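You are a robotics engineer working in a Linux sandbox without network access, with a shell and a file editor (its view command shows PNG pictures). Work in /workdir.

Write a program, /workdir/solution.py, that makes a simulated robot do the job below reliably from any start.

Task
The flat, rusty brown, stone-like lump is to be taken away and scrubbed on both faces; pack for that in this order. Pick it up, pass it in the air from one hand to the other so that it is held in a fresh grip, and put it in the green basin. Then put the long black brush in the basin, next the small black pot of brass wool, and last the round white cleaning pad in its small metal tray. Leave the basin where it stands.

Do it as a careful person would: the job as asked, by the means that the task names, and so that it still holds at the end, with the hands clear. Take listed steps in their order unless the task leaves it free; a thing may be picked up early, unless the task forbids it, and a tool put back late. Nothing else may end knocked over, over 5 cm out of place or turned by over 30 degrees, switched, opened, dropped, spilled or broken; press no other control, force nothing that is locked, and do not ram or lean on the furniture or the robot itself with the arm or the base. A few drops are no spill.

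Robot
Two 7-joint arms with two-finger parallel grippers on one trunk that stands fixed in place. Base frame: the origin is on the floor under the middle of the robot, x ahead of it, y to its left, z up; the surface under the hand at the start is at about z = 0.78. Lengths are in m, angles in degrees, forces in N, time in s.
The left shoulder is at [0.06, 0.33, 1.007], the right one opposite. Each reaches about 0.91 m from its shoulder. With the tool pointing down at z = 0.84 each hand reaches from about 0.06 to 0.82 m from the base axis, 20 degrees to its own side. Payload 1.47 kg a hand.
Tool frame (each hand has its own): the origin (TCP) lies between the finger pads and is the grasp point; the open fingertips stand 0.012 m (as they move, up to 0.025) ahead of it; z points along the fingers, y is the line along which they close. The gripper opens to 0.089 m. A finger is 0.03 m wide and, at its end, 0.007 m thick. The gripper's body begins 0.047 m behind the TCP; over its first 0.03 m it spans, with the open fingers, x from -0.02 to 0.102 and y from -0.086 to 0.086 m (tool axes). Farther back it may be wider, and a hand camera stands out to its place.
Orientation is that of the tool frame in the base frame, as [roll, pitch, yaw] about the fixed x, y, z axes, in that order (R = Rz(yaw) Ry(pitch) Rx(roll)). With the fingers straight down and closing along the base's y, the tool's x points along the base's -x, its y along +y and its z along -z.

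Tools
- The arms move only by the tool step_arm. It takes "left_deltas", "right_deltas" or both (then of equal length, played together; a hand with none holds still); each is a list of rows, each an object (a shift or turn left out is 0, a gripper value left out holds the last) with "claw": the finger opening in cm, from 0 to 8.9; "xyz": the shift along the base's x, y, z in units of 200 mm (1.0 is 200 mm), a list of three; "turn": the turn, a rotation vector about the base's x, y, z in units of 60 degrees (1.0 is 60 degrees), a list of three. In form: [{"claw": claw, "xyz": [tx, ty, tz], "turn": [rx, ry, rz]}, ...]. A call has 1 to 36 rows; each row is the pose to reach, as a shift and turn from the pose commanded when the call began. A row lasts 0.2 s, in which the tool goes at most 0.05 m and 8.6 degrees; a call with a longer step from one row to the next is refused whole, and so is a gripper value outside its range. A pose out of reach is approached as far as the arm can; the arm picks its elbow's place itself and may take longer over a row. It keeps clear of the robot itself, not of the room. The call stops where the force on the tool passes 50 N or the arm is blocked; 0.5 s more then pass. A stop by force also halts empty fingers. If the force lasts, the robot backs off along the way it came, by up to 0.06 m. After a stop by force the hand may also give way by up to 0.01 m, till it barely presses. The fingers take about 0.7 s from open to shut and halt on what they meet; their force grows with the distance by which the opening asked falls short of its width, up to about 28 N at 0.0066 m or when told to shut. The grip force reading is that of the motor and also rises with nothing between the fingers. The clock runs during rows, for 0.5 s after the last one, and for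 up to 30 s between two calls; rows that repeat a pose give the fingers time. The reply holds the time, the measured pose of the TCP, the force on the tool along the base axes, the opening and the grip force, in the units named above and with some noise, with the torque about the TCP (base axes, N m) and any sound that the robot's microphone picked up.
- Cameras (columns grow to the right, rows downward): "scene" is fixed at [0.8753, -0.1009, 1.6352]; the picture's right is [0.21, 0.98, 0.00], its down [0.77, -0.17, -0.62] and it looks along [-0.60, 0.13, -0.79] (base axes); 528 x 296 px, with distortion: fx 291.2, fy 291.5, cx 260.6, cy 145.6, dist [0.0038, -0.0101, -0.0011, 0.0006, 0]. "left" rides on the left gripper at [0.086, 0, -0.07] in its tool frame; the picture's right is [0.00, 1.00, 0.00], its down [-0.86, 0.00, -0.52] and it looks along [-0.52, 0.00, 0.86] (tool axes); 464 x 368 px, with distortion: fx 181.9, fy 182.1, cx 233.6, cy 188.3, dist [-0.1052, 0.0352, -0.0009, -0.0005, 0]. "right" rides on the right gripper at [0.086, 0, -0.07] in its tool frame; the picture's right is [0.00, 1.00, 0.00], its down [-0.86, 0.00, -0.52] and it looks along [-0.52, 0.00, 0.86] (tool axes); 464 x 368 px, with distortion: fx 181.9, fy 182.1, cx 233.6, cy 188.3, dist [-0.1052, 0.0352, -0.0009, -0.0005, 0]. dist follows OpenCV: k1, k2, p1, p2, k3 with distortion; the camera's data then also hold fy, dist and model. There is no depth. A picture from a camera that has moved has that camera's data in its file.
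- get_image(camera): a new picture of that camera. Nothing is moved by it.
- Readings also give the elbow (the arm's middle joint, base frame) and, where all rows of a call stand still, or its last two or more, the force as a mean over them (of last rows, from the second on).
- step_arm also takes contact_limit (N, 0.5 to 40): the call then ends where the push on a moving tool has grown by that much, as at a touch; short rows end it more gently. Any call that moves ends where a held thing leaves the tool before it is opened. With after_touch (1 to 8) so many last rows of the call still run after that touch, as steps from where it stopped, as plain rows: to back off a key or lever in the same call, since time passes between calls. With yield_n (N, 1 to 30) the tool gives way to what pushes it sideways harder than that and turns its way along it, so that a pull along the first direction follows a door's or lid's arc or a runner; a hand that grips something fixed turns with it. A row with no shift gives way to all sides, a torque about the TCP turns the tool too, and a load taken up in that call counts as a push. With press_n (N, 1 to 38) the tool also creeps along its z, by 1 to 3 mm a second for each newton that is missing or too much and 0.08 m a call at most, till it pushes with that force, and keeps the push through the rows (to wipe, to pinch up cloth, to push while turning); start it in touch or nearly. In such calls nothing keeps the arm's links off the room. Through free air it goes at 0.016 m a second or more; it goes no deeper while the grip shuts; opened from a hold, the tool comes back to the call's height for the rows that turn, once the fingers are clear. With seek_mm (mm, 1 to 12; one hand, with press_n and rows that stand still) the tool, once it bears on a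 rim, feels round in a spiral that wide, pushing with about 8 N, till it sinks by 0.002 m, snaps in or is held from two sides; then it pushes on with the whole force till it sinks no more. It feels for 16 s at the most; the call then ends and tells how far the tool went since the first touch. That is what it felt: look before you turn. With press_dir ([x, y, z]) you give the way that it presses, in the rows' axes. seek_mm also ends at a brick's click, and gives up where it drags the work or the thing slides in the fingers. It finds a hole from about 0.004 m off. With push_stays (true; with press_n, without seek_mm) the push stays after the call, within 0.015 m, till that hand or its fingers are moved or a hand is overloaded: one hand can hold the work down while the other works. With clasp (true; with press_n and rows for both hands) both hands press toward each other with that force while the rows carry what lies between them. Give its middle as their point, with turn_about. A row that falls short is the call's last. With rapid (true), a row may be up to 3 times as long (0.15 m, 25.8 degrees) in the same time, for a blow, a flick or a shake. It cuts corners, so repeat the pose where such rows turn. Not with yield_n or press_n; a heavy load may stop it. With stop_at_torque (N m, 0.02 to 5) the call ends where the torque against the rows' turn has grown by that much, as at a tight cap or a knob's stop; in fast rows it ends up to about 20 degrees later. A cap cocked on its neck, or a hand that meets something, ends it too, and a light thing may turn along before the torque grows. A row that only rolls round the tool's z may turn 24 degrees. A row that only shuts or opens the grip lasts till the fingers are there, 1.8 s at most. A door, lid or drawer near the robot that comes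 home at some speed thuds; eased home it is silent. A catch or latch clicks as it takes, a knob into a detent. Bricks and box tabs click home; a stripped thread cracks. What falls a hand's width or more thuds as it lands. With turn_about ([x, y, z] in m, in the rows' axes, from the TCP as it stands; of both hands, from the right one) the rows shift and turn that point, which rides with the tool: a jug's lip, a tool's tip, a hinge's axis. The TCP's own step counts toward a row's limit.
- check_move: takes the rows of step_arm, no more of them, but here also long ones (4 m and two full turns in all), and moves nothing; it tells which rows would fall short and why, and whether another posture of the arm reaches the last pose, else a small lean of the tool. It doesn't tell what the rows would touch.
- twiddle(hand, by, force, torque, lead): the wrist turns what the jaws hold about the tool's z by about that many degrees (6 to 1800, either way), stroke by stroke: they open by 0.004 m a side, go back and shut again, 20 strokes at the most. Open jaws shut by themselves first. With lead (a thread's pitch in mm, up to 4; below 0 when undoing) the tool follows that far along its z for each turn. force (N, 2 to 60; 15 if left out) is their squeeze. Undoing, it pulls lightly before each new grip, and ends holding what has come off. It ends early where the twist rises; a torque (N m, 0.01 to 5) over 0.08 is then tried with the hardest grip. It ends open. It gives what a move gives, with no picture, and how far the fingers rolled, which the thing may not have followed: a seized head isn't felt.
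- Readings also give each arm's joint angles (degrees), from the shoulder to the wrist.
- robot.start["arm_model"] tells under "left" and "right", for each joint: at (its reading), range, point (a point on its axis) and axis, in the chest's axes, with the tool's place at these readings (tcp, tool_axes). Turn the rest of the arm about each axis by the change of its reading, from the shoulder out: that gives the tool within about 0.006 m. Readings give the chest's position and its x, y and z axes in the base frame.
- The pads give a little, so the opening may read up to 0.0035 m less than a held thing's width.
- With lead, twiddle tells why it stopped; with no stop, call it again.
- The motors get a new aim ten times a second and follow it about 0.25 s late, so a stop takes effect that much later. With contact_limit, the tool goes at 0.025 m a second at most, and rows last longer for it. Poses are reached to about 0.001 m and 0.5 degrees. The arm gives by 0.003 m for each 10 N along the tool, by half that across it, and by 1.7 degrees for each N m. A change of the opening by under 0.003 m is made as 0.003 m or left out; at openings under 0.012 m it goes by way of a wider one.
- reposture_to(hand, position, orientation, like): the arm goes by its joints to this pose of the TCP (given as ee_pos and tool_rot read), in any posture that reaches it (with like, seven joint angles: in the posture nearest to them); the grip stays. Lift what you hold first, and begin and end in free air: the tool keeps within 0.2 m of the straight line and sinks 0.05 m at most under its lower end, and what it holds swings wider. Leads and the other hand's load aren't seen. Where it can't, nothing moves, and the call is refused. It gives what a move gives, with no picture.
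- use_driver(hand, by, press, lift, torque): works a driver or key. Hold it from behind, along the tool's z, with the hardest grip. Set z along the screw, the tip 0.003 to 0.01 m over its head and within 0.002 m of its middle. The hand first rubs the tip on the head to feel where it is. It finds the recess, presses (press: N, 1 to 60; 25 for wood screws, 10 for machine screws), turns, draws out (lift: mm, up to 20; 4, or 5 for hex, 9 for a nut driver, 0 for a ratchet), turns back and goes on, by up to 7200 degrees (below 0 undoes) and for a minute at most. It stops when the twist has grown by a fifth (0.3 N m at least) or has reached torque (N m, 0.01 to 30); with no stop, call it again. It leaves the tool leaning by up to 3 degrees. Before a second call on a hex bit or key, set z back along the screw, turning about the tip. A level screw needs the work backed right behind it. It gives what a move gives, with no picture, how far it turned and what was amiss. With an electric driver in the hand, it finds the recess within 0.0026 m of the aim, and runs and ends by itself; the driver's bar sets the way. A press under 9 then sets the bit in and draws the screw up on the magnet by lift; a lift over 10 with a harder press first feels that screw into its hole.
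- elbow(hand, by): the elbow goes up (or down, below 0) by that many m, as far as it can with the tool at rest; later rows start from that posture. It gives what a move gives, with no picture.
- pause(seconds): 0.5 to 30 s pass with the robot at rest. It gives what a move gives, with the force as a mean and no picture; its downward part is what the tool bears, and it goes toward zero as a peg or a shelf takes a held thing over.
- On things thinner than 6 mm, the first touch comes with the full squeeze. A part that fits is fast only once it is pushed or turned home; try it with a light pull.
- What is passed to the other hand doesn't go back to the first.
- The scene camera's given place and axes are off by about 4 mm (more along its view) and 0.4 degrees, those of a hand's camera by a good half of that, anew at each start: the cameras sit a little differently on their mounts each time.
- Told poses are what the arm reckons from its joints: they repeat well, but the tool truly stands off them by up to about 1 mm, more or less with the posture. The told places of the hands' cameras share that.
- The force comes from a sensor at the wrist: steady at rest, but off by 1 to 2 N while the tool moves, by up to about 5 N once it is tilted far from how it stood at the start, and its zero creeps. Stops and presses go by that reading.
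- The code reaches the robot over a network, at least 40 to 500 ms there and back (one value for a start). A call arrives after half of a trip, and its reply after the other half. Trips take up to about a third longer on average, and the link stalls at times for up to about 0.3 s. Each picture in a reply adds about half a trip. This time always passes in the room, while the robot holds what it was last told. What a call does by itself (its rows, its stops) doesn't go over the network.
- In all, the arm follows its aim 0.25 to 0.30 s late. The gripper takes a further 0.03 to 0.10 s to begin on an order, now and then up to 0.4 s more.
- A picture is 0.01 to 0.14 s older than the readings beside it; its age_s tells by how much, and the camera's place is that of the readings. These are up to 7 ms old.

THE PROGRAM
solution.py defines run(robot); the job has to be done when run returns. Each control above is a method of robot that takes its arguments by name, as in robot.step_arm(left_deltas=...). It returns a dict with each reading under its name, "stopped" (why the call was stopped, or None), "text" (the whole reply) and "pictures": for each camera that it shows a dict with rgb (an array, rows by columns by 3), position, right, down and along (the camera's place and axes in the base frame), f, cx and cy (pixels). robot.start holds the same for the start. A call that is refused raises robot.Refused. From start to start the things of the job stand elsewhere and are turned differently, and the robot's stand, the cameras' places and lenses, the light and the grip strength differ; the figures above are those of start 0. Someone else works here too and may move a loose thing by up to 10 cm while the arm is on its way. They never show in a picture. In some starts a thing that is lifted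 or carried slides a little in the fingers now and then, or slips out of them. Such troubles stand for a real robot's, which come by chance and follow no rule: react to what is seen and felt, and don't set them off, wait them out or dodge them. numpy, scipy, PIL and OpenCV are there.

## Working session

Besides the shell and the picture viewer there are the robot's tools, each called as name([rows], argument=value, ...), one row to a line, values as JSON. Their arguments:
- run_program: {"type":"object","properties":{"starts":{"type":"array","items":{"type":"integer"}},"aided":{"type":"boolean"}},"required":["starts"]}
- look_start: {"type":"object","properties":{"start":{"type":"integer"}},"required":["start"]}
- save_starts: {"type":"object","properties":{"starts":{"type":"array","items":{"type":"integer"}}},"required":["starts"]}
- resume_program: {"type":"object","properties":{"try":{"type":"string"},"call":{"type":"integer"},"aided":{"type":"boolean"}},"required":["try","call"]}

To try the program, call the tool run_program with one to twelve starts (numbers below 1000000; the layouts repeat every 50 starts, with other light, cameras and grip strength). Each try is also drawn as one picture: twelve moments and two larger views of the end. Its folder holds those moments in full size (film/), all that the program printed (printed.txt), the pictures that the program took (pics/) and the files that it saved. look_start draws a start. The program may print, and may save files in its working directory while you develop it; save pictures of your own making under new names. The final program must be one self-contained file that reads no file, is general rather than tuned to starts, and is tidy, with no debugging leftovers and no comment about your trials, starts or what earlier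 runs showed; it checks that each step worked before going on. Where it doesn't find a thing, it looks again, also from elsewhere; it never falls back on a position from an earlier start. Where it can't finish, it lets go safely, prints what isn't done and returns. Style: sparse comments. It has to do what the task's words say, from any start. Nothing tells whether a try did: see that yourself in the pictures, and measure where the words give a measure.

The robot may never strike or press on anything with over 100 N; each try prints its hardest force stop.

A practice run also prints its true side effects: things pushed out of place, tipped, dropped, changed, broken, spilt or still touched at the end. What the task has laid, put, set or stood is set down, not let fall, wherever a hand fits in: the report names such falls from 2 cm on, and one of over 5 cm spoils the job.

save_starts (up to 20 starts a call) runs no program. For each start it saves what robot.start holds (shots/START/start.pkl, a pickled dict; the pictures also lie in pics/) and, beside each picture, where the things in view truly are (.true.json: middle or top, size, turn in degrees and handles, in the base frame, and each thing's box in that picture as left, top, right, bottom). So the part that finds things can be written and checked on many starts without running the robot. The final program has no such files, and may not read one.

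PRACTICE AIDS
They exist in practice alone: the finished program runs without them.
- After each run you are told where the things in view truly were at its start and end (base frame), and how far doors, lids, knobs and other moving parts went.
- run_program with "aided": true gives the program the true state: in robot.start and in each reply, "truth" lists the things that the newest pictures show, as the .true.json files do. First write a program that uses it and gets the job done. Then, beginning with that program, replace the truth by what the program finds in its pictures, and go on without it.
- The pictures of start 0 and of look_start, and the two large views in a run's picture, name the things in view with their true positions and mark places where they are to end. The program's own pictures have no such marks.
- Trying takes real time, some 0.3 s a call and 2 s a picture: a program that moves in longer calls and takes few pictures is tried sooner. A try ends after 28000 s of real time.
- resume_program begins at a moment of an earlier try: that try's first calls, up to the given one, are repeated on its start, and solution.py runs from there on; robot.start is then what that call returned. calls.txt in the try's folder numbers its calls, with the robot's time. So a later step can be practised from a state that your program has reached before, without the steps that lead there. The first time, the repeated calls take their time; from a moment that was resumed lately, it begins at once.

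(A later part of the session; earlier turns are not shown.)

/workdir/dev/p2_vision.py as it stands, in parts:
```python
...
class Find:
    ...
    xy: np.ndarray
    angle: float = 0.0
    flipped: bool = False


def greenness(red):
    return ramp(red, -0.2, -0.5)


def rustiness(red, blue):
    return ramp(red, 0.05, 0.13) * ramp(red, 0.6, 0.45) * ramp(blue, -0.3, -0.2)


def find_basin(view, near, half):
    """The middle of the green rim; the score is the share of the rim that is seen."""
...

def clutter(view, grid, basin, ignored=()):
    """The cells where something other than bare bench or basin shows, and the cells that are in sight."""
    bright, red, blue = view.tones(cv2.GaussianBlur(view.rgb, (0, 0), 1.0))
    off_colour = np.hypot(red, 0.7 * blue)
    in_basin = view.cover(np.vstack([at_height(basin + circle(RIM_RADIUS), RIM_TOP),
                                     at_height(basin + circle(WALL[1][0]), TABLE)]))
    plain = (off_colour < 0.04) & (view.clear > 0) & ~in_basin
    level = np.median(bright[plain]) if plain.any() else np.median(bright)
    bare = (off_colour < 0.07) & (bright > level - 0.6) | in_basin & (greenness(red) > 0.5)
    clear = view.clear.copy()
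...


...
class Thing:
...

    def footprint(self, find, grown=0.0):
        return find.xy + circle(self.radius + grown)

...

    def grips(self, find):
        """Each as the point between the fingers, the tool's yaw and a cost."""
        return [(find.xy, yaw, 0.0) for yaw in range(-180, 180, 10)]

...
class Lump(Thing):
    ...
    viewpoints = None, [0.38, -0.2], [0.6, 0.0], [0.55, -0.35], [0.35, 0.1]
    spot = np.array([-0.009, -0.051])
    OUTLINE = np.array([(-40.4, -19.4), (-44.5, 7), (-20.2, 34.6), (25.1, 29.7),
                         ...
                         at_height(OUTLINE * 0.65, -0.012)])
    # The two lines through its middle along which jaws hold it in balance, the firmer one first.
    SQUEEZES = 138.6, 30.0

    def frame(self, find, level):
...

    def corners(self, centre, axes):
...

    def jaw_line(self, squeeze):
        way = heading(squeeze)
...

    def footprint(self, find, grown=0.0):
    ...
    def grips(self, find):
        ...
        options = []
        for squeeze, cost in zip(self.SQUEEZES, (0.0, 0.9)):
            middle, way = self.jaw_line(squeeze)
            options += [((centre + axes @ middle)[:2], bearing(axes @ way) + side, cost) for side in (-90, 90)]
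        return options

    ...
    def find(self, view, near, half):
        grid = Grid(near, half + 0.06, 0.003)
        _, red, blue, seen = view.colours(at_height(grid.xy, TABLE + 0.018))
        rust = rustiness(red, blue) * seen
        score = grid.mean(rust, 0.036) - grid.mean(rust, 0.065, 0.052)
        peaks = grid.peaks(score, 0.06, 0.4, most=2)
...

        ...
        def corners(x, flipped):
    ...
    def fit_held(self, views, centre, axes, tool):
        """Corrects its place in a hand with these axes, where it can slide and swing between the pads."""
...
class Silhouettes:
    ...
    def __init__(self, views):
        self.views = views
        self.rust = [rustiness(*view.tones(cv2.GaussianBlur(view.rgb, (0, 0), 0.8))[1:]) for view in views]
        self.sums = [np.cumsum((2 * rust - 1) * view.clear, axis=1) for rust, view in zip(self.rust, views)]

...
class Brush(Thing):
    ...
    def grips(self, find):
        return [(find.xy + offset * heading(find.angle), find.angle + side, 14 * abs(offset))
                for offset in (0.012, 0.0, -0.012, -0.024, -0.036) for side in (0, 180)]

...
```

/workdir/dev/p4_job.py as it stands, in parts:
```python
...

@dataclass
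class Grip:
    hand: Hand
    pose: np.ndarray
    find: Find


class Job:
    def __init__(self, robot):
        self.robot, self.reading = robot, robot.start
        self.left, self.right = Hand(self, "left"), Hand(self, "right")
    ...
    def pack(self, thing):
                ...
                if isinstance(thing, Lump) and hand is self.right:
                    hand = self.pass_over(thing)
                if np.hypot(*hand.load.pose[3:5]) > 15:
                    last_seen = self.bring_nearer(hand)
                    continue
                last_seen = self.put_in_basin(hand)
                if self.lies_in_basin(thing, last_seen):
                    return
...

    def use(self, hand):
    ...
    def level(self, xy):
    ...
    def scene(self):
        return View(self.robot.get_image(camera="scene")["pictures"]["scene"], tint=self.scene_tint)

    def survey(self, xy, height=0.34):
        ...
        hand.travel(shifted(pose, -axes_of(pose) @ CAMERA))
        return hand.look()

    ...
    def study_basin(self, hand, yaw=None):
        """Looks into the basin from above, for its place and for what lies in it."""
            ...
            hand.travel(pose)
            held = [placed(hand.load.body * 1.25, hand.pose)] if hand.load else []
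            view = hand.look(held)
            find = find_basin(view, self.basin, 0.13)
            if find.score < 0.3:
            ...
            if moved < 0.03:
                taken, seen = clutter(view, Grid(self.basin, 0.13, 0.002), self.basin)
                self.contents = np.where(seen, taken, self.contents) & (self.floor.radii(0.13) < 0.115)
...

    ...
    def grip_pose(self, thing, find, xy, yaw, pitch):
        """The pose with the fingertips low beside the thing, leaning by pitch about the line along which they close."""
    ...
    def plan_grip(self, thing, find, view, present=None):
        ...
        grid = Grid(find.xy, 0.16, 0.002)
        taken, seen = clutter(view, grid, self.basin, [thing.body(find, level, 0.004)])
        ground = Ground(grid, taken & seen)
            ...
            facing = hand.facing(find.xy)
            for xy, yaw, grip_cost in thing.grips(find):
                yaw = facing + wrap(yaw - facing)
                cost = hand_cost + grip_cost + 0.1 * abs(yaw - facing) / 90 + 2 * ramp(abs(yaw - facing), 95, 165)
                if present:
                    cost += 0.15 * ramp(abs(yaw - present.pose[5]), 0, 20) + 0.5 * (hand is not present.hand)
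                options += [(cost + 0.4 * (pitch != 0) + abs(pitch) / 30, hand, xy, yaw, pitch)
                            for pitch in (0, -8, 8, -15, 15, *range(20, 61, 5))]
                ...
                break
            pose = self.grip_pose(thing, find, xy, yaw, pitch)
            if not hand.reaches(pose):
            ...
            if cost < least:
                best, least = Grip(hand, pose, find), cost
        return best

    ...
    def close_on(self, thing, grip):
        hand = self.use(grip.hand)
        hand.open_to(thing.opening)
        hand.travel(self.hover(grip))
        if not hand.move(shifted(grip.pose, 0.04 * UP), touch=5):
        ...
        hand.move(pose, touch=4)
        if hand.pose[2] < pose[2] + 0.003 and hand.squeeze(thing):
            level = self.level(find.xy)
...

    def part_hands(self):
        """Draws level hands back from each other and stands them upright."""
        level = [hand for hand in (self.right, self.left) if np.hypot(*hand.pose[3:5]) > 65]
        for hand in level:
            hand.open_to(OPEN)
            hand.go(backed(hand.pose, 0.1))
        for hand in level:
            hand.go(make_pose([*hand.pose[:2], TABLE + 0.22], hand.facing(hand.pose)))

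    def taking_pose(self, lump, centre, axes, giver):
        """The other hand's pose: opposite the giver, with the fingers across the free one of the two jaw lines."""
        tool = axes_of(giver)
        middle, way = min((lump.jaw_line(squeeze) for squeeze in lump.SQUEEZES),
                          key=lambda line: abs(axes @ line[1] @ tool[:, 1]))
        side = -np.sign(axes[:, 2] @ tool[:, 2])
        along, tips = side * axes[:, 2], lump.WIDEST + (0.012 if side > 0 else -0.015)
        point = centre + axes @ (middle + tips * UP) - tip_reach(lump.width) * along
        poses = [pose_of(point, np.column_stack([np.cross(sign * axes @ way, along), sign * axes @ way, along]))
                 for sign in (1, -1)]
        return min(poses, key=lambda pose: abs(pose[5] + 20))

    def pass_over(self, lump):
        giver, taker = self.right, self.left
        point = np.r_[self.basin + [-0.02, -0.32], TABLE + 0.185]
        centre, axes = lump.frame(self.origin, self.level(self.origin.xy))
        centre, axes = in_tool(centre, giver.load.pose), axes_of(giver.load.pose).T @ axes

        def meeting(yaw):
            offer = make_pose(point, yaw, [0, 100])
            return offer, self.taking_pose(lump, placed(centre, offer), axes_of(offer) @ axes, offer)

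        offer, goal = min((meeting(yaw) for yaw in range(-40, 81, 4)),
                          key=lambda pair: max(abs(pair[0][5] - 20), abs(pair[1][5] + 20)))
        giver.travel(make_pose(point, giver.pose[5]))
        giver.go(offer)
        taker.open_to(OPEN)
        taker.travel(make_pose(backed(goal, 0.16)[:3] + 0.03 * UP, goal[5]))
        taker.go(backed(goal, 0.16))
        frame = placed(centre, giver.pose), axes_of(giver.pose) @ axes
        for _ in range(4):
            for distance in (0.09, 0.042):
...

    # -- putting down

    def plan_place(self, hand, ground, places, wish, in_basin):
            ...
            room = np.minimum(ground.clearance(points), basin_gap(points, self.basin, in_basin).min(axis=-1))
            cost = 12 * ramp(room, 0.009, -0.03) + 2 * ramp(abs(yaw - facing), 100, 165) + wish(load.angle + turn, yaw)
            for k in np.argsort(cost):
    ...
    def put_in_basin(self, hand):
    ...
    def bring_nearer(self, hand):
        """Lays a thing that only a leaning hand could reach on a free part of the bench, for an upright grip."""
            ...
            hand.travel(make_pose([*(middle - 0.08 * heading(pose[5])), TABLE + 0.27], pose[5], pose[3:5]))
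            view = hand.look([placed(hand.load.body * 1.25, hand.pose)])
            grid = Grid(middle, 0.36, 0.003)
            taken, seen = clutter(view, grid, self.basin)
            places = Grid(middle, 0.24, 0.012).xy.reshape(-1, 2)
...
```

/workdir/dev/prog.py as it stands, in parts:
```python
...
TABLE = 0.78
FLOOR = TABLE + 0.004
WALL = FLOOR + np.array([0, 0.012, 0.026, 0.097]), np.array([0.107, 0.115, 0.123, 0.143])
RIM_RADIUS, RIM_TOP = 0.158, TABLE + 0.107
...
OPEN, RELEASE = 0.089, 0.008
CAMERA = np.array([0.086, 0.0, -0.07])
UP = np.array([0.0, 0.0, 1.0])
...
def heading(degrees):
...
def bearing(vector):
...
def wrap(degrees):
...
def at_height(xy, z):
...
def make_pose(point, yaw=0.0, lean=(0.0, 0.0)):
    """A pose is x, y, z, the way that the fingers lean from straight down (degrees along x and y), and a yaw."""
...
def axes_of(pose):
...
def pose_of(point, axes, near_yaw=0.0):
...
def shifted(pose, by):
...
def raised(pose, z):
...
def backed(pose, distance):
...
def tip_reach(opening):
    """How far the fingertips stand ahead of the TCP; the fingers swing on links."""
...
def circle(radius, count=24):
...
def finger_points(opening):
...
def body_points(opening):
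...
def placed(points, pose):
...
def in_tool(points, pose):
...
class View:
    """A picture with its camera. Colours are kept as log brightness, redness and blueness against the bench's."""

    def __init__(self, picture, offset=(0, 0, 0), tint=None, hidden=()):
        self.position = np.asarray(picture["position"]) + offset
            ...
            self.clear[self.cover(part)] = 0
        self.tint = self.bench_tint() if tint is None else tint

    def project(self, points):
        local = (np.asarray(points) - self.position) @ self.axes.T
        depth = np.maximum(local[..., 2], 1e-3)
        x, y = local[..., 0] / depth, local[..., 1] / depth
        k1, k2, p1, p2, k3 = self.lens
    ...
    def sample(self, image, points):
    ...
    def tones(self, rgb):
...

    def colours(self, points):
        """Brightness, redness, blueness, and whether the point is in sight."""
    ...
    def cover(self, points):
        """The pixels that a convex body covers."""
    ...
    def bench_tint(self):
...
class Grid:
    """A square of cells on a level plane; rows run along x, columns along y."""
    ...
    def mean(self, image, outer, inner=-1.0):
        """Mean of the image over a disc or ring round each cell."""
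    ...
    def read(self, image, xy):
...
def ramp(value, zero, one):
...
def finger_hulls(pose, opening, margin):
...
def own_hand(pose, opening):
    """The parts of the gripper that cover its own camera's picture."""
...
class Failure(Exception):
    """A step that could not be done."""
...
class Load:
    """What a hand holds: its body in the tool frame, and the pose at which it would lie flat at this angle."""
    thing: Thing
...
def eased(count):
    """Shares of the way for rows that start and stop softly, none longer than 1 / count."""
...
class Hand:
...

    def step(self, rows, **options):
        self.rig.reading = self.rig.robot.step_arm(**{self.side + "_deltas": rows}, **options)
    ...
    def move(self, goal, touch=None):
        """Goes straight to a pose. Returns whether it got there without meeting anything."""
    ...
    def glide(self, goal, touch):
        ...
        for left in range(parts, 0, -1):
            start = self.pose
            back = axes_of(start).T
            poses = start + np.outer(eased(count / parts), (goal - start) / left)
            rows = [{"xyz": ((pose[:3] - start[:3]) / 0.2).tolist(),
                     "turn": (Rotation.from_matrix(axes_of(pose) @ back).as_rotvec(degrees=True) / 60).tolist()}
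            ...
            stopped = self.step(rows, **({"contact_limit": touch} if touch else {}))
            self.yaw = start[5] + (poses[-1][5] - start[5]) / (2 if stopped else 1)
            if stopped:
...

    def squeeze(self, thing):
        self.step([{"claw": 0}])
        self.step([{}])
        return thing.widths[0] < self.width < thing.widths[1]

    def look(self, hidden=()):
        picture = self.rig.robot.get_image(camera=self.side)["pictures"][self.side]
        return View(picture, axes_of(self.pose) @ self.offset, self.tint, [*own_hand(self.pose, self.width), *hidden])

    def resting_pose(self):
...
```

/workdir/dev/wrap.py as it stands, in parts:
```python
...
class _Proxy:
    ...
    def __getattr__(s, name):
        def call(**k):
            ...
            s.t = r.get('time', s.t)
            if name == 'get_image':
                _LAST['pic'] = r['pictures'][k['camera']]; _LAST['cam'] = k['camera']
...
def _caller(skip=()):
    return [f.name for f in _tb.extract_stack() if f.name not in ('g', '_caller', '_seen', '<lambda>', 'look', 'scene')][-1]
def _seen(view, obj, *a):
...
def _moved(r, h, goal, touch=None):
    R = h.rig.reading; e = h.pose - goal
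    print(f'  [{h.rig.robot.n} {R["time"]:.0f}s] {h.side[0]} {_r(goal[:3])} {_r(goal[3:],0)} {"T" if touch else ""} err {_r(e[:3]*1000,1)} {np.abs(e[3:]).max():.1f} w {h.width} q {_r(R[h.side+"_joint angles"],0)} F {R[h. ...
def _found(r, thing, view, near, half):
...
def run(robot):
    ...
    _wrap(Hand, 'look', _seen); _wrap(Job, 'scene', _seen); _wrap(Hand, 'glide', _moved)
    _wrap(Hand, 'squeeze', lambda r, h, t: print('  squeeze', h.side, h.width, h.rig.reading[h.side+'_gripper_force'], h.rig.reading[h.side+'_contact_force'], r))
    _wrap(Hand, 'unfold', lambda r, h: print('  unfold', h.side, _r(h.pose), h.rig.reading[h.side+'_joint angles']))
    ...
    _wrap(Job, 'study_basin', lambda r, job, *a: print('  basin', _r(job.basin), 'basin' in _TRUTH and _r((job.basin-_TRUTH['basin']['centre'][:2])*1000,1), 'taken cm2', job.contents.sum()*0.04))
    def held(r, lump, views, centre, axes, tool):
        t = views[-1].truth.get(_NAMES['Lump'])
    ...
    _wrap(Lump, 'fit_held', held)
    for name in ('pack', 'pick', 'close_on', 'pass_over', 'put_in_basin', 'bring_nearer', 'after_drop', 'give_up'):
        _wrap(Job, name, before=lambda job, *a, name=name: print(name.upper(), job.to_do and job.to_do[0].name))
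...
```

```bash
cd /workdir/dev; python - <<'E'
s=open('p1_core.py').read()
s=s.replace('''def __init__(self, picture, offset=(0, 0, 0), tint=None, hidden=()):''','''def __init__(self, picture, offset=(0, 0, 0), tint=None, hidden=(), basin=None):''')
s=s.replace('''        self.tint = self.bench_tint() if tint is None else tint
''','''        self.tint = self.bench_tint() if tint is None else tint
        self.in_basin = np.zeros(self.clear.shape, bool)
        if basin is not None:
            self.in_basin = self.cover(np.vstack([at_height(basin + circle(RIM_RADIUS), RIM_TOP),
                                                  at_height(basin + circle(WALL[1][0]), TABLE)]))
''')
s=s.replace('''    def colours(self, points):''','''    def smooth_tones(self):
        return self.tones(cv2.GaussianBlur(self.rgb, (0, 0), 0.8))

    def colours(self, points):''')
open('p1_core.py','w').write(s)

s=open('p2_vision.py').read()
s=s.replace('''def rustiness(red, blue):
    return ramp(red, 0.05, 0.13) * ramp(red, 0.6, 0.45) * ramp(blue, -0.3, -0.2)
''','''def rustiness(view):
    """How well each pixel fits the lump's colour; the basin throws green light on what lies in it."""
    _, red, blue = view.smooth_tones()
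    rust = ramp(red, 0.05, 0.13) * ramp(red, 0.6, 0.45) * ramp(blue, -0.3, -0.2)
    return np.where(view.in_basin, ramp(red, -0.35, -0.15), rust).astype(np.float32)
''')
s=s.replace('''def clutter(view, grid, basin, ignored=()):''','''def clutter(view, grid, ignored=()):''')
s=s.replace('''    bright, red, blue = view.tones(cv2.GaussianBlur(view.rgb, (0, 0), 1.0))
''','''    bright, red, blue = view.smooth_tones()
''')
s=s.replace('''    in_basin = view.cover(np.vstack([at_height(basin + circle(RIM_RADIUS), RIM_TOP),
                                     at_height(basin + circle(WALL[1][0]), TABLE)]))
''','').replace('~in_basin','~view.in_basin').replace('| in_basin &','| view.in_basin &')
s=s.replace('''        _, red, blue, seen = view.colours(at_height(grid.xy, TABLE + 0.018))
        rust = rustiness(red, blue) * seen
''','''        rust = view.sample(rustiness(view) * view.clear, at_height(grid.xy, TABLE + 0.018))
''')
s=s.replace('''[rustiness(*view.tones(cv2.GaussianBlur(view.rgb, (0, 0), 0.8))[1:]) for view in views]''','''[rustiness(view) for view in views]''')
s=s.replace('''    # The two lines through its middle along which jaws hold it in balance, the firmer one first.
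    SQUEEZES = 138.6, 30.0
''','''    # Where jaws hold it in balance: the bearing of a straight side, the shift along that side, and a cost.
    SIDES = (139.3, 0.003, 0.0), (28.5, -0.007, 1.2)
''')
a=s.index('    def jaw_line'); b=s.index('    def footprint(self, find, grown=0.0):\n        outline')
s=s[:a]+s[b:]
a=s.index('        for squeeze, cost in zip'); b=s.index('        return options')
s=s[:a]+'''        for side, shift, cost in self.SIDES:
            span = self.OUTLINE @ heading(side)
            middle = heading(side) * (span.max() + span.min()) / 2 + heading(side - 90) * shift
            normal = (axes @ np.r_[heading(side), 0])[:2]
            options += [Hold((centre + axes @ np.r_[middle, 0])[:2], bearing(normal) + turn, cost, -0.004 * normal)
                        for turn in (-90, 90)]
'''+s[b:]
s=s.replace('''def greenness''','''@dataclass
class Hold:
    """A way to grip from above. The nudge, made just before closing, turns a straight side flush with a finger."""
    xy: np.ndarray
    yaw: float
    cost: float = 0.0
    nudge: np.ndarray = None


def greenness''',1)
s=s.replace('''        """Each as the point between the fingers, the tool's yaw and a cost."""
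        return [(find.xy, yaw, 0.0) for''','''        return [Hold(find.xy, yaw) for''').replace('return [(find.xy + offset','return [Hold(find.xy + offset').replace('def grips','def holds')
s=s.replace('spot = np.array([-0.009, -0.051])','spot = 0.05 * heading(PASSING)')
open('p2_vision.py','w').write(s)

s=open('p1_core.py').read()
s=s.replace('''CAMERA =''','''PASSING = -90.0
CAMERA =''')
open('p1_core.py','w').write(s)

s=open('p3_motion.py').read()
s=s.replace('''    def look(self, hidden=()):
        picture = self.rig.robot.get_image(camera=self.side)["pictures"][self.side]
        return View(picture, axes_of(self.pose) @ self.offset, self.tint, [*own_hand(self.pose, self.width), *hidden])
''','''    def look(self, hidden=(), basin=None):
        picture = self.rig.robot.get_image(camera=self.side)["pictures"][self.side]
        hidden = [*own_hand(self.pose, self.width), *hidden]
        return View(picture, axes_of(self.pose) @ self.offset, self.tint, hidden, basin)

    def look_down(self):
        return self.look([placed(self.load.body * 1.25, self.pose)] if self.load else [], self.rig.basin)
''')
s=s.replace('''    def squeeze(self, thing):
        self.step([{"claw": 0}])
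        self.step([{}])
        return thing.widths[0] < self.width < thing.widths[1]
''','''    def squeeze(self, least, most):
        self.step([{"claw": 0}])
        self.step([{}])
        return least < self.width < most
''')
old=s[s.index('            start = self.pose\n'):s.index('            self.yaw = start[5]')]
s=s.replace(old,'''            start = self.pose
            poses = start + np.outer(eased(count / parts), (goal - start) / left)
            stopped = self.step(self.rows(poses), **({"contact_limit": touch} if touch else {}))
''')
s=s.replace('''    def step(self''','''    def rows(self, poses):
        start = self.pose
        turns = Rotation.from_matrix([axes_of(pose) @ axes_of(start).T for pose in poses]).as_rotvec(degrees=True)
        return [{"xyz": ((pose[:3] - start[:3]) / 0.2).tolist(), "turn": (turn / 60).tolist()}
                for pose, turn in zip(poses, turns)]

    def step(self''')
s=s.replace('''    def squeeze(self''','''    def slip_out(self, way):
        """Opens the leaning jaws while the lower fingertip glides out along the floor from under the load."""
        start, axes = self.pose, axes_of(self.pose)
        lower = -np.sign(axes[2, 1])
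        openings = np.linspace(self.width, 0.08, 18)
        tips = np.array([axes @ [0, lower * opening / 2, tip_reach(opening)] for opening in openings])
        path = np.outer(np.linspace(0, 1, len(openings)) ** 1.3, way) - (tips - tips[0])
        rows = self.rows([shifted(start, shift) for shift in path])
        self.load = None
        self.step([{**row, "claw": round(100 * opening, 2)} for row, opening in zip(rows[1:], openings[1:])])

    def squeeze(self''')
open('p3_motion.py','w').write(s)

s=open('p4_job.py').read()
s=s.replace('''    pose: np.ndarray
    find: Find
''','''    pose: np.ndarray
    find: Find
    hold: Hold
''')
s=s.replace('tint=self.scene_tint)','tint=self.scene_tint, basin=self.basin)')
s=s.replace('''            held = [placed(hand.load.body * 1.25, hand.pose)] if hand.load else []
            view = hand.look(held)
''','''            view = hand.look_down()
''').replace('hand.look([placed(hand.load.body * 1.25, hand.pose)])','hand.look_down()').replace('hand.look()','hand.look_down()')
s=s.replace('clutter(view, Grid(self.basin, 0.13, 0.002), self.basin)','clutter(view, Grid(self.basin, 0.13, 0.002))').replace('clutter(view, grid, self.basin, [','clutter(view, grid, [').replace('clutter(view, grid, self.basin)','clutter(view, grid)')
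s=s.replace('''            for xy, yaw, grip_cost in thing.grips(find):
                yaw = facing + wrap(yaw - facing)
                cost = hand_cost + grip_cost +''','''            for hold in thing.holds(find):
                yaw = facing + wrap(hold.yaw - facing)
                cost = hand_cost + hold.cost +''').replace('hand, xy, yaw, pitch','hand, hold, yaw, pitch').replace('self.grip_pose(thing, find, xy, yaw, pitch)','self.grip_pose(thing, find, hold.xy, yaw, pitch)').replace('Grip(hand, pose, find)','Grip(hand, pose, find, hold)')
old=s[s.index('        if hand.pose[2] < pose[2] + 0.003'):s.index('        hand.open_to(thing.opening)\n        hand.go(shifted(hand.pose, 0.03')]
s=s.replace(old,'''        if hand.pose[2] < pose[2] + 0.003:
            down = hand.pose
            if grip.hold.nudge is not None:
                hand.move(shifted(down, [*grip.hold.nudge, 0]))
            if hand.squeeze(*thing.widths):
                body = in_tool(thing.body(find, self.level(find.xy)), down)
                hand.load = Load(thing, hand.width, body, down, find)
                return True
''')
a=s.index('    def part_hands'); b=s.index('    # -- putting down')
s=s[:a]+'''    def part_hands(self):
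        """Draws the left hand back from where the two meet."""
        hand = self.left
        if np.hypot(*hand.pose[3:5]) > 65:
            hand.go(backed(hand.pose, 0.07))
            hand.rise()
            hand.go(make_pose(hand.pose[:3], hand.pose[5]))

    def taking_pose(self, lump, centre, axes, giver):
        """The pose with a finger on either face of the lump, from the side away from the giver's camera."""
        normal = axes[:, 2] * np.sign(-axes[:, 2] @ axes_of(giver)[:, 2])
        across = axes_of(giver)[:, 0]
        along = across - (across @ normal) * normal
        along /= np.linalg.norm(along)
        point = centre + (0.008 - tip_reach(lump.height)) * along
        return pose_of(point, np.column_stack([np.cross(-normal, along), -normal, along]))

    def pass_over(self, lump):
        giver, taker = self.right, self.left
        load = giver.load
        centre, axes = lump.frame(load.find, self.level(load.find.xy))
        centre, axes = in_tool(centre, load.pose), axes_of(load.pose).T @ axes
        offer = make_pose([*(self.basin + [-0.02, -0.32]), TABLE + 0.17], PASSING, -15 * heading(PASSING))
        giver.travel(offer)
        frame = placed(centre, giver.pose), axes_of(giver.pose) @ axes
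        goal = self.taking_pose(lump, *frame, giver.pose)
        taker.open_to(0.046)
        taker.travel(make_pose(backed(goal, 0.16)[:3] + 0.04 * UP, goal[5]))
        taker.go(backed(goal, 0.16))
        for _ in range(3):
            taker.go(backed(goal, 0.075))
            giver.check_load()
            views = [giver.look(), taker.look(finger_hulls(giver.pose, giver.width, 0.001))]
            *frame, agreement = lump.fit_held(views, *frame, axes_of(giver.pose))
            goal = self.taking_pose(lump, *frame, giver.pose)
            taker.go(backed(goal, 0.07))
            giver.check_load()
            if agreement > 0.7 and taker.move(goal, touch=3) and taker.squeeze(0.02, 0.029):
                break
            taker.open_to(0.046)
            taker.go(backed(taker.pose, 0.04))
        else:
            giver.check_load()
            raise Failure("the left hand could not take hold of the lump")
        giver.check_load()
        taker.load = Load(lump, taker.width, in_tool(lump.corners(*frame), taker.pose), taker.pose, load.find)
        giver.open_to(OPEN)
        giver.go(backed(giver.pose, 0.06))
        taker.check_load()
        self.passed = True
        return self.use(taker)

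    def lay_in_basin(self, hand):
        """Rests the lump's low edge on the basin's floor, then lets it down on its face."""
        load, way = hand.load, heading(PASSING)
        slanted = make_pose([0, 0, 0], PASSING + 90, 48 * way)
        body = placed(load.body, slanted)
        foot = body[body[:, 2].argmin()]
        reach = np.linalg.norm((body.mean(axis=0) - foot)[1:]) * 0.85
        hand.travel(make_pose([*(self.basin + 0.02 * way), hand.pose[2] + 0.02], hand.pose[5], hand.pose[3:5]))
        hand.go(shifted(slanted, [*(self.basin + 0.02 * way), TABLE + 0.2]))
        find = find_basin(hand.look_down(), self.basin, 0.13)
        print("  lay basin", find)
        place = self.basin + load.thing.spot
        aside = (body.mean(axis=0) - foot)[:2] @ heading(PASSING + 90) * heading(PASSING + 90)
        pose = shifted(slanted, at_height(place + reach * way - aside, FLOOR) - foot)
        hand.go(raised(pose, TABLE + 0.17))
        hand.move(shifted(pose, -0.012 * UP), touch=5)
        hand.slip_out(np.r_[-0.06 * way, 0])
        hand.go(backed(hand.pose, 0.03))
        hand.rise()
        self.study_basin(hand)
        return place

'''+s[b:]
s=s.replace('''                    hand = self.pass_over(thing)
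                if np.hypot(*hand.load.pose[3:5]) > 15:
                    last_seen = self.bring_nearer(hand)
                    continue
                last_seen = self.put_in_basin(hand)
''','''                    last_seen = self.lay_in_basin(self.pass_over(thing))
                elif np.hypot(*hand.load.pose[3:5]) > 16:
                    last_seen = self.bring_nearer(hand)
                    continue
                else:
                    last_seen = self.put_in_basin(hand)
''').replace('load.angle + turn','load.find.angle + turn')
open('p4_job.py','w').write(s)
s=open('p3_motion.py').read()
s=s.replace('''and the pose at which it would lie flat at this angle."""''','''and the pose and place at which it was taken."""''').replace('''    angle: float
''','''    find: Find
''')
open('p3_motion.py','w').write(s)

s=open('wrap.py').read()
s=s.replace("""            if name == 'get_image':""","""            _LAST['now'] = {t['name']: t for t in r.get('truth', []) if 'centre' in t}
            if name == 'get_image':""")
s=s.replace("""    R = h.rig.reading; e = h.pose - goal
""","""    R = h.rig.reading; e = h.pose - goal; x = ''
    t = h.rig.to_do and _LAST.get('now', {}).get(_NAMES[type(h.rig.to_do[0]).__name__])
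    if t and np.linalg.norm(t['centre']-h.pose[:3]) < 0.1: x = f"IN {_r(in_tool(np.array(t['centre']), h.pose)*1000,0)} tilt {t['tilt']} yaw {wrap(t['yaw']-h.pose[5]):.0f}"
""").replace("""{r or ""}')""","""{x} {(r or "")[:70]}')""").replace("lambda r, h, t: print('  squeeze'","lambda r, h, *t: print('  squeeze'")
s=s.replace("'look', 'scene')","'look', 'scene', 'look_down')").replace("'put_in_basin', ","'put_in_basin', 'lay_in_basin', ")
s=s.replace("""    def held(""","""    _wrap(Hand, 'slip_out', lambda r, h, way: _moved(h.rig.reading['stopped'], h, h.pose))
    def held(""")
open('wrap.py','w').write(s)
E
python build.py Brush Pot Pad; python - <<'E'
import sys; sys.path.insert(0,'/workdir/dev')
from prog import *
j=Job.__new__(Job); L=Lump()
offer=make_pose([.32,-.19,.95],PASSING,-15*heading(PASSING))
ax=axes_of(offer)@np.diag([1,-1,-1]); c=placed(np.array([0,0,0.007]),offer)
g=j.taking_pose(L,c,ax,offer); print(g, axes_of(g).round(2))
A=placed(np.vstack([finger_points(.081),body_points(.081)]),offer); B=placed(np.vstack([finger_points(.046),body_points(.046)]),g)
print(np.linalg.norm(A[:,None]-B,axis=-1).min())
E
```

```text
[ 3.20000000e-01 -1.72159817e-01  9.47533329e-01  4.59242550e-15
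 -7.50000000e+01 -1.80000000e+02] [[-1.   -0.    0.  ]
 [-0.    0.26 -0.97]
 [ 0.   -0.97 -0.26]]
0.018953173209213213
```

```bash
cd /workdir/dev; ls -la; wc -l p*.py wrap.py; cat p1_core.py
```

```text
total 180
drwxr-xr-x 2 agent agent  4096 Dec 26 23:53 .
drwxr-xr-x 8 agent agent  4096 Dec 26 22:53 ..
-rw-r--r-- 1 agent agent  1872 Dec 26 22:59 base0.py
-rw-r--r-- 1 agent agent   296 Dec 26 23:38 build.py
-rw-r--r-- 1 agent agent  2271 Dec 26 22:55 common.py
-rw-r--r-- 1 agent agent  1202 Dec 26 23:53 exp1.py
-rw-r--r-- 1 agent agent   687 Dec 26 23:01 grip.py
-rw-r--r-- 1 agent agent  1411 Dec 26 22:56 kin.py
-rw-r--r-- 1 agent agent 13281 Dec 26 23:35 old_core.py
-rw-r--r-- 1 agent agent 11764 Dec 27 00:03 p1_core.py
-rw-r--r-- 1 agent agent 10040 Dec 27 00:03 p2_vision.py
-rw-r--r-- 1 agent agent  7078 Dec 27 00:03 p3_motion.py
-rw-r--r-- 1 agent agent 18869 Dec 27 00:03 p4_job.py
-rw-r--r-- 1 agent agent 47751 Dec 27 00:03 prog.py
-rw-r--r-- 1 agent agent   588 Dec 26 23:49 rec.py
-rw-r--r-- 1 agent agent   683 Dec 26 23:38 t1.py
-rw-r--r-- 1 agent agent   738 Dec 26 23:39 t2.py
-rw-r--r-- 1 agent agent  1567 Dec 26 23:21 t_cal.py
-rw-r--r-- 1 agent agent  2086 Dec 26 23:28 t_layout.py
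-rw-r--r-- 1 agent agent  3990 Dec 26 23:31 t_shape.py
-rw-r--r-- 1 agent agent  5833 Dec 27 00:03 wrap.py
   285 p1_core.py
   241 p2_vision.py
   172 p3_motion.py
   407 p4_job.py
  1105 prog.py
    77 wrap.py
  2287 total
"""Pack the lump (passed from hand to hand), the brush, the wool pot and the pad into the basin."""
from dataclasses import dataclass

import cv2
import numpy as np
from scipy import ndimage, optimize
from scipy.spatial.transform import Rotation

TABLE = 0.78
FLOOR = TABLE + 0.004
WALL = FLOOR + np.array([0, 0.012, 0.026, 0.097]), np.array([0.107, 0.115, 0.123, 0.143])
RIM_RADIUS, RIM_TOP = 0.158, TABLE + 0.107
SAFE_HEIGHT = TABLE + 0.155
OPEN, RELEASE = 0.089, 0.008
PASSING = -90.0
CAMERA = np.array([0.086, 0.0, -0.07])
UP = np.array([0.0, 0.0, 1.0])
EDGE_BIAS = np.array([0.85, 0.0, -0.6])


# ---------------------------------------------------------------- geometry

def heading(degrees):
    a = np.radians(degrees)
    return np.array([np.cos(a), np.sin(a)])


def bearing(vector):
    return np.degrees(np.arctan2(vector[1], vector[0]))


def wrap(degrees):
    return (degrees + 180) % 360 - 180


def spin(degrees):
    c, s = heading(degrees)
    return np.array([[c, -s], [s, c]])


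def about(axis, degrees):
    x, y, z = axis
    cross = np.array([[0, -z, y], [z, 0, -x], [-y, x, 0]])
    c, s = heading(degrees)
    return np.eye(3) + s * cross + (1 - c) * cross @ cross


def at_height(xy, z):
    xy = np.asarray(xy, float)
    return np.concatenate([xy, np.full(xy.shape[:-1] + (1,), z)], axis=-1)


def make_pose(point, yaw=0.0, lean=(0.0, 0.0)):
    """A pose is x, y, z, the way that the fingers lean from straight down (degrees along x and y), and a yaw."""
    return np.array([*point, *lean, yaw], float)


def axes_of(pose):
    c, s = heading(pose[5])
    upright = np.array([[c, s, 0], [s, -c, 0], [0, 0, -1]])
    tilt = np.hypot(pose[3], pose[4])
    return about([pose[4] / tilt, -pose[3] / tilt, 0], tilt) @ upright if tilt > 1e-9 else upright


def pose_of(point, axes, near_yaw=0.0):
    lean = heading(bearing(axes[:, 2])) * np.degrees(np.arccos(np.clip(-axes[2, 2], -1, 1)))
    untilted = axes_of(make_pose(point, 0, lean)) @ np.diag([1, -1, -1])
    yaw = bearing(untilted.T @ axes[:, 0])
    return make_pose(point, near_yaw + wrap(yaw - near_yaw), lean)


def shifted(pose, by):
    return np.r_[pose[:3] + by, pose[3:]]


def raised(pose, z):
    return np.r_[pose[:2], z, pose[3:]]


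def backed(pose, distance):
    return shifted(pose, -distance * axes_of(pose)[:, 2])


def turned(pose, degrees, centre):
    return make_pose([*(centre + spin(degrees) @ (pose[:2] - centre)), pose[2]], pose[5] + degrees,
                     spin(degrees) @ pose[3:5])


def tip_reach(opening):
    """How far the fingertips stand ahead of the TCP; the fingers swing on links."""
    swing = 0.795 * opening / OPEN - 0.155
    return 0.012 + 0.0547 * (np.sqrt(1 - swing ** 2) - 0.768)


def box(xs, ys, zs):
    return np.stack(np.meshgrid(xs, ys, zs, indexing="ij"), -1).reshape(-1, 3)


def circle(radius, count=24):
    return radius * heading(np.arange(count) * 360 / count).T


def prism(outline, bottom, top):
    return np.vstack([at_height(outline, bottom), at_height(outline, top)])


def both_sides(points):
    return np.vstack([points, points * [1, -1, 1]])


def finger_points(opening):
    half, tip = opening / 2, tip_reach(opening)
    across = np.linspace(-0.015, 0.015, 7)
    return both_sides(np.vstack([box(across, half + np.array([0, 0.004, 0.008]), [tip]),
                                 box(across[::2], half + np.array([0.006, 0.014]), [tip - 0.012, tip - 0.035])]))


def body_points(opening):
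    half, tip = opening / 2, tip_reach(opening)
    return np.vstack([
        both_sides(np.vstack([box([-0.01, 0.01], [half + 0.03], [tip - 0.058]),
                              box([-0.01, 0.01], [0.056 + 0.7 * half], [-0.04 - 0.6 * half])])),
        box([-0.022, 0.022], np.linspace(-0.054, 0.054, 5), [-0.047]),
        box([-0.03, 0.03], np.linspace(-0.054, 0.054, 5), [-0.09]),
        box([-0.037, 0.037], np.linspace(-0.048, 0.048, 5), [-0.14]),
        box([-0.042, -0.058], [-0.02, 0, 0.02], [-0.08, -0.095, -0.11, -0.124]),
        box([0.072, 0.087, 0.104], [-0.016, 0.016], [-0.066, -0.085, -0.1]),
        *[at_height(circle(radius, 12), -back) for back, radius in ((0.17, 0.044), (0.21, 0.046), (0.25, 0.05))]])


def placed(points, pose):
    return points @ axes_of(pose).T + pose[:3]


def in_tool(points, pose):
    return (points - pose[:3]) @ axes_of(pose)


def basin_gap(points, basin, inside):
    """How far each point keeps from the basin, for a hand that comes down inside or outside of it."""
    r = np.linalg.norm(points[..., :2] - basin, axis=-1)
    sideways = 0.9 * (np.interp(points[..., 2], *WALL) - r) if inside else r - RIM_RADIUS
    return np.maximum(sideways, points[..., 2] - RIM_TOP)


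# ---------------------------------------------------------------- pictures

class View:
    """A picture with its camera. Colours are kept as log brightness, redness and blueness against the bench's."""

    def __init__(self, picture, offset=(0, 0, 0), tint=None, hidden=(), basin=None):
        self.position = np.asarray(picture["position"]) + offset
        self.axes = np.array([picture["right"], picture["down"], picture["along"]], float)
        self.focal = np.array([picture["f"], picture.get("fy", picture["f"])])
        self.centre = np.array([picture["cx"], picture["cy"]])
        self.lens = np.asarray(picture.get("dist", np.zeros(5)), float)
        self.rgb = np.asarray(picture["rgb"], np.float32)
        self.clear = np.ones(self.rgb.shape[:2], np.float32)
        for part in hidden:
            self.clear[self.cover(part)] = 0
        self.tint = self.bench_tint() if tint is None else tint
        self.in_basin = np.zeros(self.clear.shape, bool)
        if basin is not None:
            self.in_basin = self.cover(np.vstack([at_height(basin + circle(RIM_RADIUS), RIM_TOP),
                                                  at_height(basin + circle(WALL[1][0]), TABLE)]))

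    def project(self, points):
        local = (np.asarray(points) - self.position) @ self.axes.T
        depth = np.maximum(local[..., 2], 1e-3)
        x, y = local[..., 0] / depth, local[..., 1] / depth
        k1, k2, p1, p2, k3 = self.lens
        r2 = np.minimum(x * x + y * y, 4)
        gain = 1 + r2 * (k1 + r2 * (k2 + r2 * k3))
        bent = np.stack([x * gain + 2 * p1 * x * y + p2 * (r2 + 2 * x * x),
                         y * gain + p1 * (r2 + 2 * y * y) + 2 * p2 * x * y], -1)
        return np.clip(bent * self.focal + self.centre, -3000, 3000)

    def sample(self, image, points):
        pixels = self.project(points).astype(np.float32)
        shape = pixels.shape[:-1]
        pixels = pixels.reshape(shape[0], -1, 2)
        values = cv2.remap(image, pixels, None, cv2.INTER_LINEAR)
        return values.reshape(shape + image.shape[2:])

    def tones(self, rgb):
        red, green, blue = np.moveaxis(np.log(rgb + 12), -1, 0)
        return green, red - green - self.tint[0], blue - green - self.tint[1]

    def smooth_tones(self):
        return self.tones(cv2.GaussianBlur(self.rgb, (0, 0), 0.8))

    def colours(self, points):
        """Brightness, redness, blueness, and whether the point is in sight."""
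        return *self.tones(self.sample(self.rgb, points)), self.sample(self.clear, points) > 0.99

    def cover(self, points):
        """The pixels that a convex body covers."""
        hull = cv2.convexHull(self.project(points).round().astype(np.int32))
        return cv2.fillConvexPoly(np.zeros(self.rgb.shape[:2], np.uint8), hull, 1) > 0

    def bench_tint(self):
        self.tint = np.zeros(2)
        bright, red, blue, seen = self.colours(at_height(Grid([0.55, 0.0], 0.4, 0.005).xy, TABLE))
        pairs = np.stack([red, blue], -1)[seen & (bright > 4.3) & (bright < 5.45)]
        tint = np.array([0.0, -0.16])
        for radius in (0.2, 0.12, 0.08, 0.05, 0.05):
            close = pairs[np.linalg.norm(pairs - tint, axis=1) < radius]
            if len(close) > 50:
                tint = np.median(close, axis=0)
        return tint


class Grid:
    """A square of cells on a level plane; rows run along x, columns along y."""

    def __init__(self, centre, half, cell):
        self.cell = cell
        steps = np.arange(-round(half / cell), round(half / cell) + 1) * cell
        self.xy = np.asarray(centre)[:2] + np.stack(np.meshgrid(steps, steps, indexing="ij"), -1)

    def radii(self, reach):
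        return np.linalg.norm(Grid([0, 0], reach, self.cell).xy, axis=-1)

    def mean(self, image, outer, inner=-1.0):
        """Mean of the image over a disc or ring round each cell."""
        r = self.radii(outer + self.cell)
        kernel = np.clip(np.minimum(outer - r, r - inner) / self.cell + 0.5, 0, 1).astype(np.float32)
        return cv2.filter2D(image.astype(np.float32), -1, kernel / kernel.sum())

    def read(self, image, xy):
        index = np.moveaxis((np.asarray(xy) - self.xy[0, 0]) / self.cell, -1, 0)
        return ndimage.map_coordinates(image, index, order=1, mode="nearest")

    def peaks(self, score, apart, least, most=5):
        score, found = score.copy(), []
        while len(found) < most and score.max() > least:
            index = np.unravel_index(score.argmax(), score.shape)
            found.append((float(score[index]), index))
            score[np.linalg.norm(self.xy - self.xy[index], axis=-1) < apart] = least
        return found


def ramp(value, zero, one):
    return np.clip((value - zero) / (one - zero), 0, 1)


def finger_hulls(pose, opening, margin):
    half, tip, side = opening / 2, tip_reach(opening), 0.015 + margin
    finger = box([-side, side], [half - margin, half + 0.008 + margin], [tip + margin])
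    finger = np.vstack([finger, box([-side, side], [half - margin, half + 0.014 + margin], [tip - 0.04])])
    return [placed(part, pose) for part in (finger, finger * [1, -1, 1])]


def own_hand(pose, opening):
    """The parts of the gripper that cover its own camera's picture."""
    half, tip = opening / 2, tip_reach(opening)
    link = np.vstack([box([-0.019, 0.019], [half + 0.002, half + 0.022], [tip - 0.032]),
                      box([-0.019, 0.019], [0.0, 0.06 + 0.7 * half], [-0.05, -0.07])])
    palm = box([-0.03, 0.03], np.linspace(-0.06, 0.06, 5), [-0.044, -0.08])
    return finger_hulls(pose, opening, 0.002) + [placed(part, pose) for part in (link, link * [1, -1, 1], palm)]


def camera_offset(shots):
    """The hand camera's true offset in the tool frame, from the edges of the wide open fingers in its pictures."""
    inner, tip, side = 0.0452, 0.012, 0.015
    along, across = np.linspace(-0.02, 0.008, 15), np.linspace(-0.011, 0.011, 12)
    edges = [(box(across, [inner], [tip]), [0, -1, 0]), (box([-side], [inner], along), [0, -1, 0]),
             (box([side], inner + np.linspace(0.001, 0.004, 5), [tip]), [0, 0, 1])]
    points = both_sides(np.vstack([edge for edge, _ in edges]))
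    outward = both_sides(np.vstack([np.tile(way, (len(edge), 1)) for edge, way in edges])) * 0.0008
    prepared = [(view, cv2.GaussianBlur(view.rgb.mean(axis=2), (0, 0), 0.7), pose) for view, pose in shots]

    def misfit(millimetres):
        total = 0.0
        for view, grey, pose in prepared:
            probes = np.stack([placed(points + k * outward - millimetres / 1000, pose) for k in (-4, -1, 1, 4)])
            far_in, near_in, near_out, far_out = ndimage.map_coordinates(
                grey, view.project(probes).transpose(2, 0, 1)[::-1], order=1)
            total -= np.mean((near_out - near_in) / (np.abs(far_out - far_in) + 30))
        return total / len(prepared) + 2e-4 * millimetres @ millimetres

    steps = np.arange(-4.5, 5, 1.5)
    first = min(box(steps, steps, steps), key=misfit)
    best = optimize.minimize(misfit, first, method="Powell", options={"xtol": 0.02}).x
    return (best - EDGE_BIAS) / 1000
```

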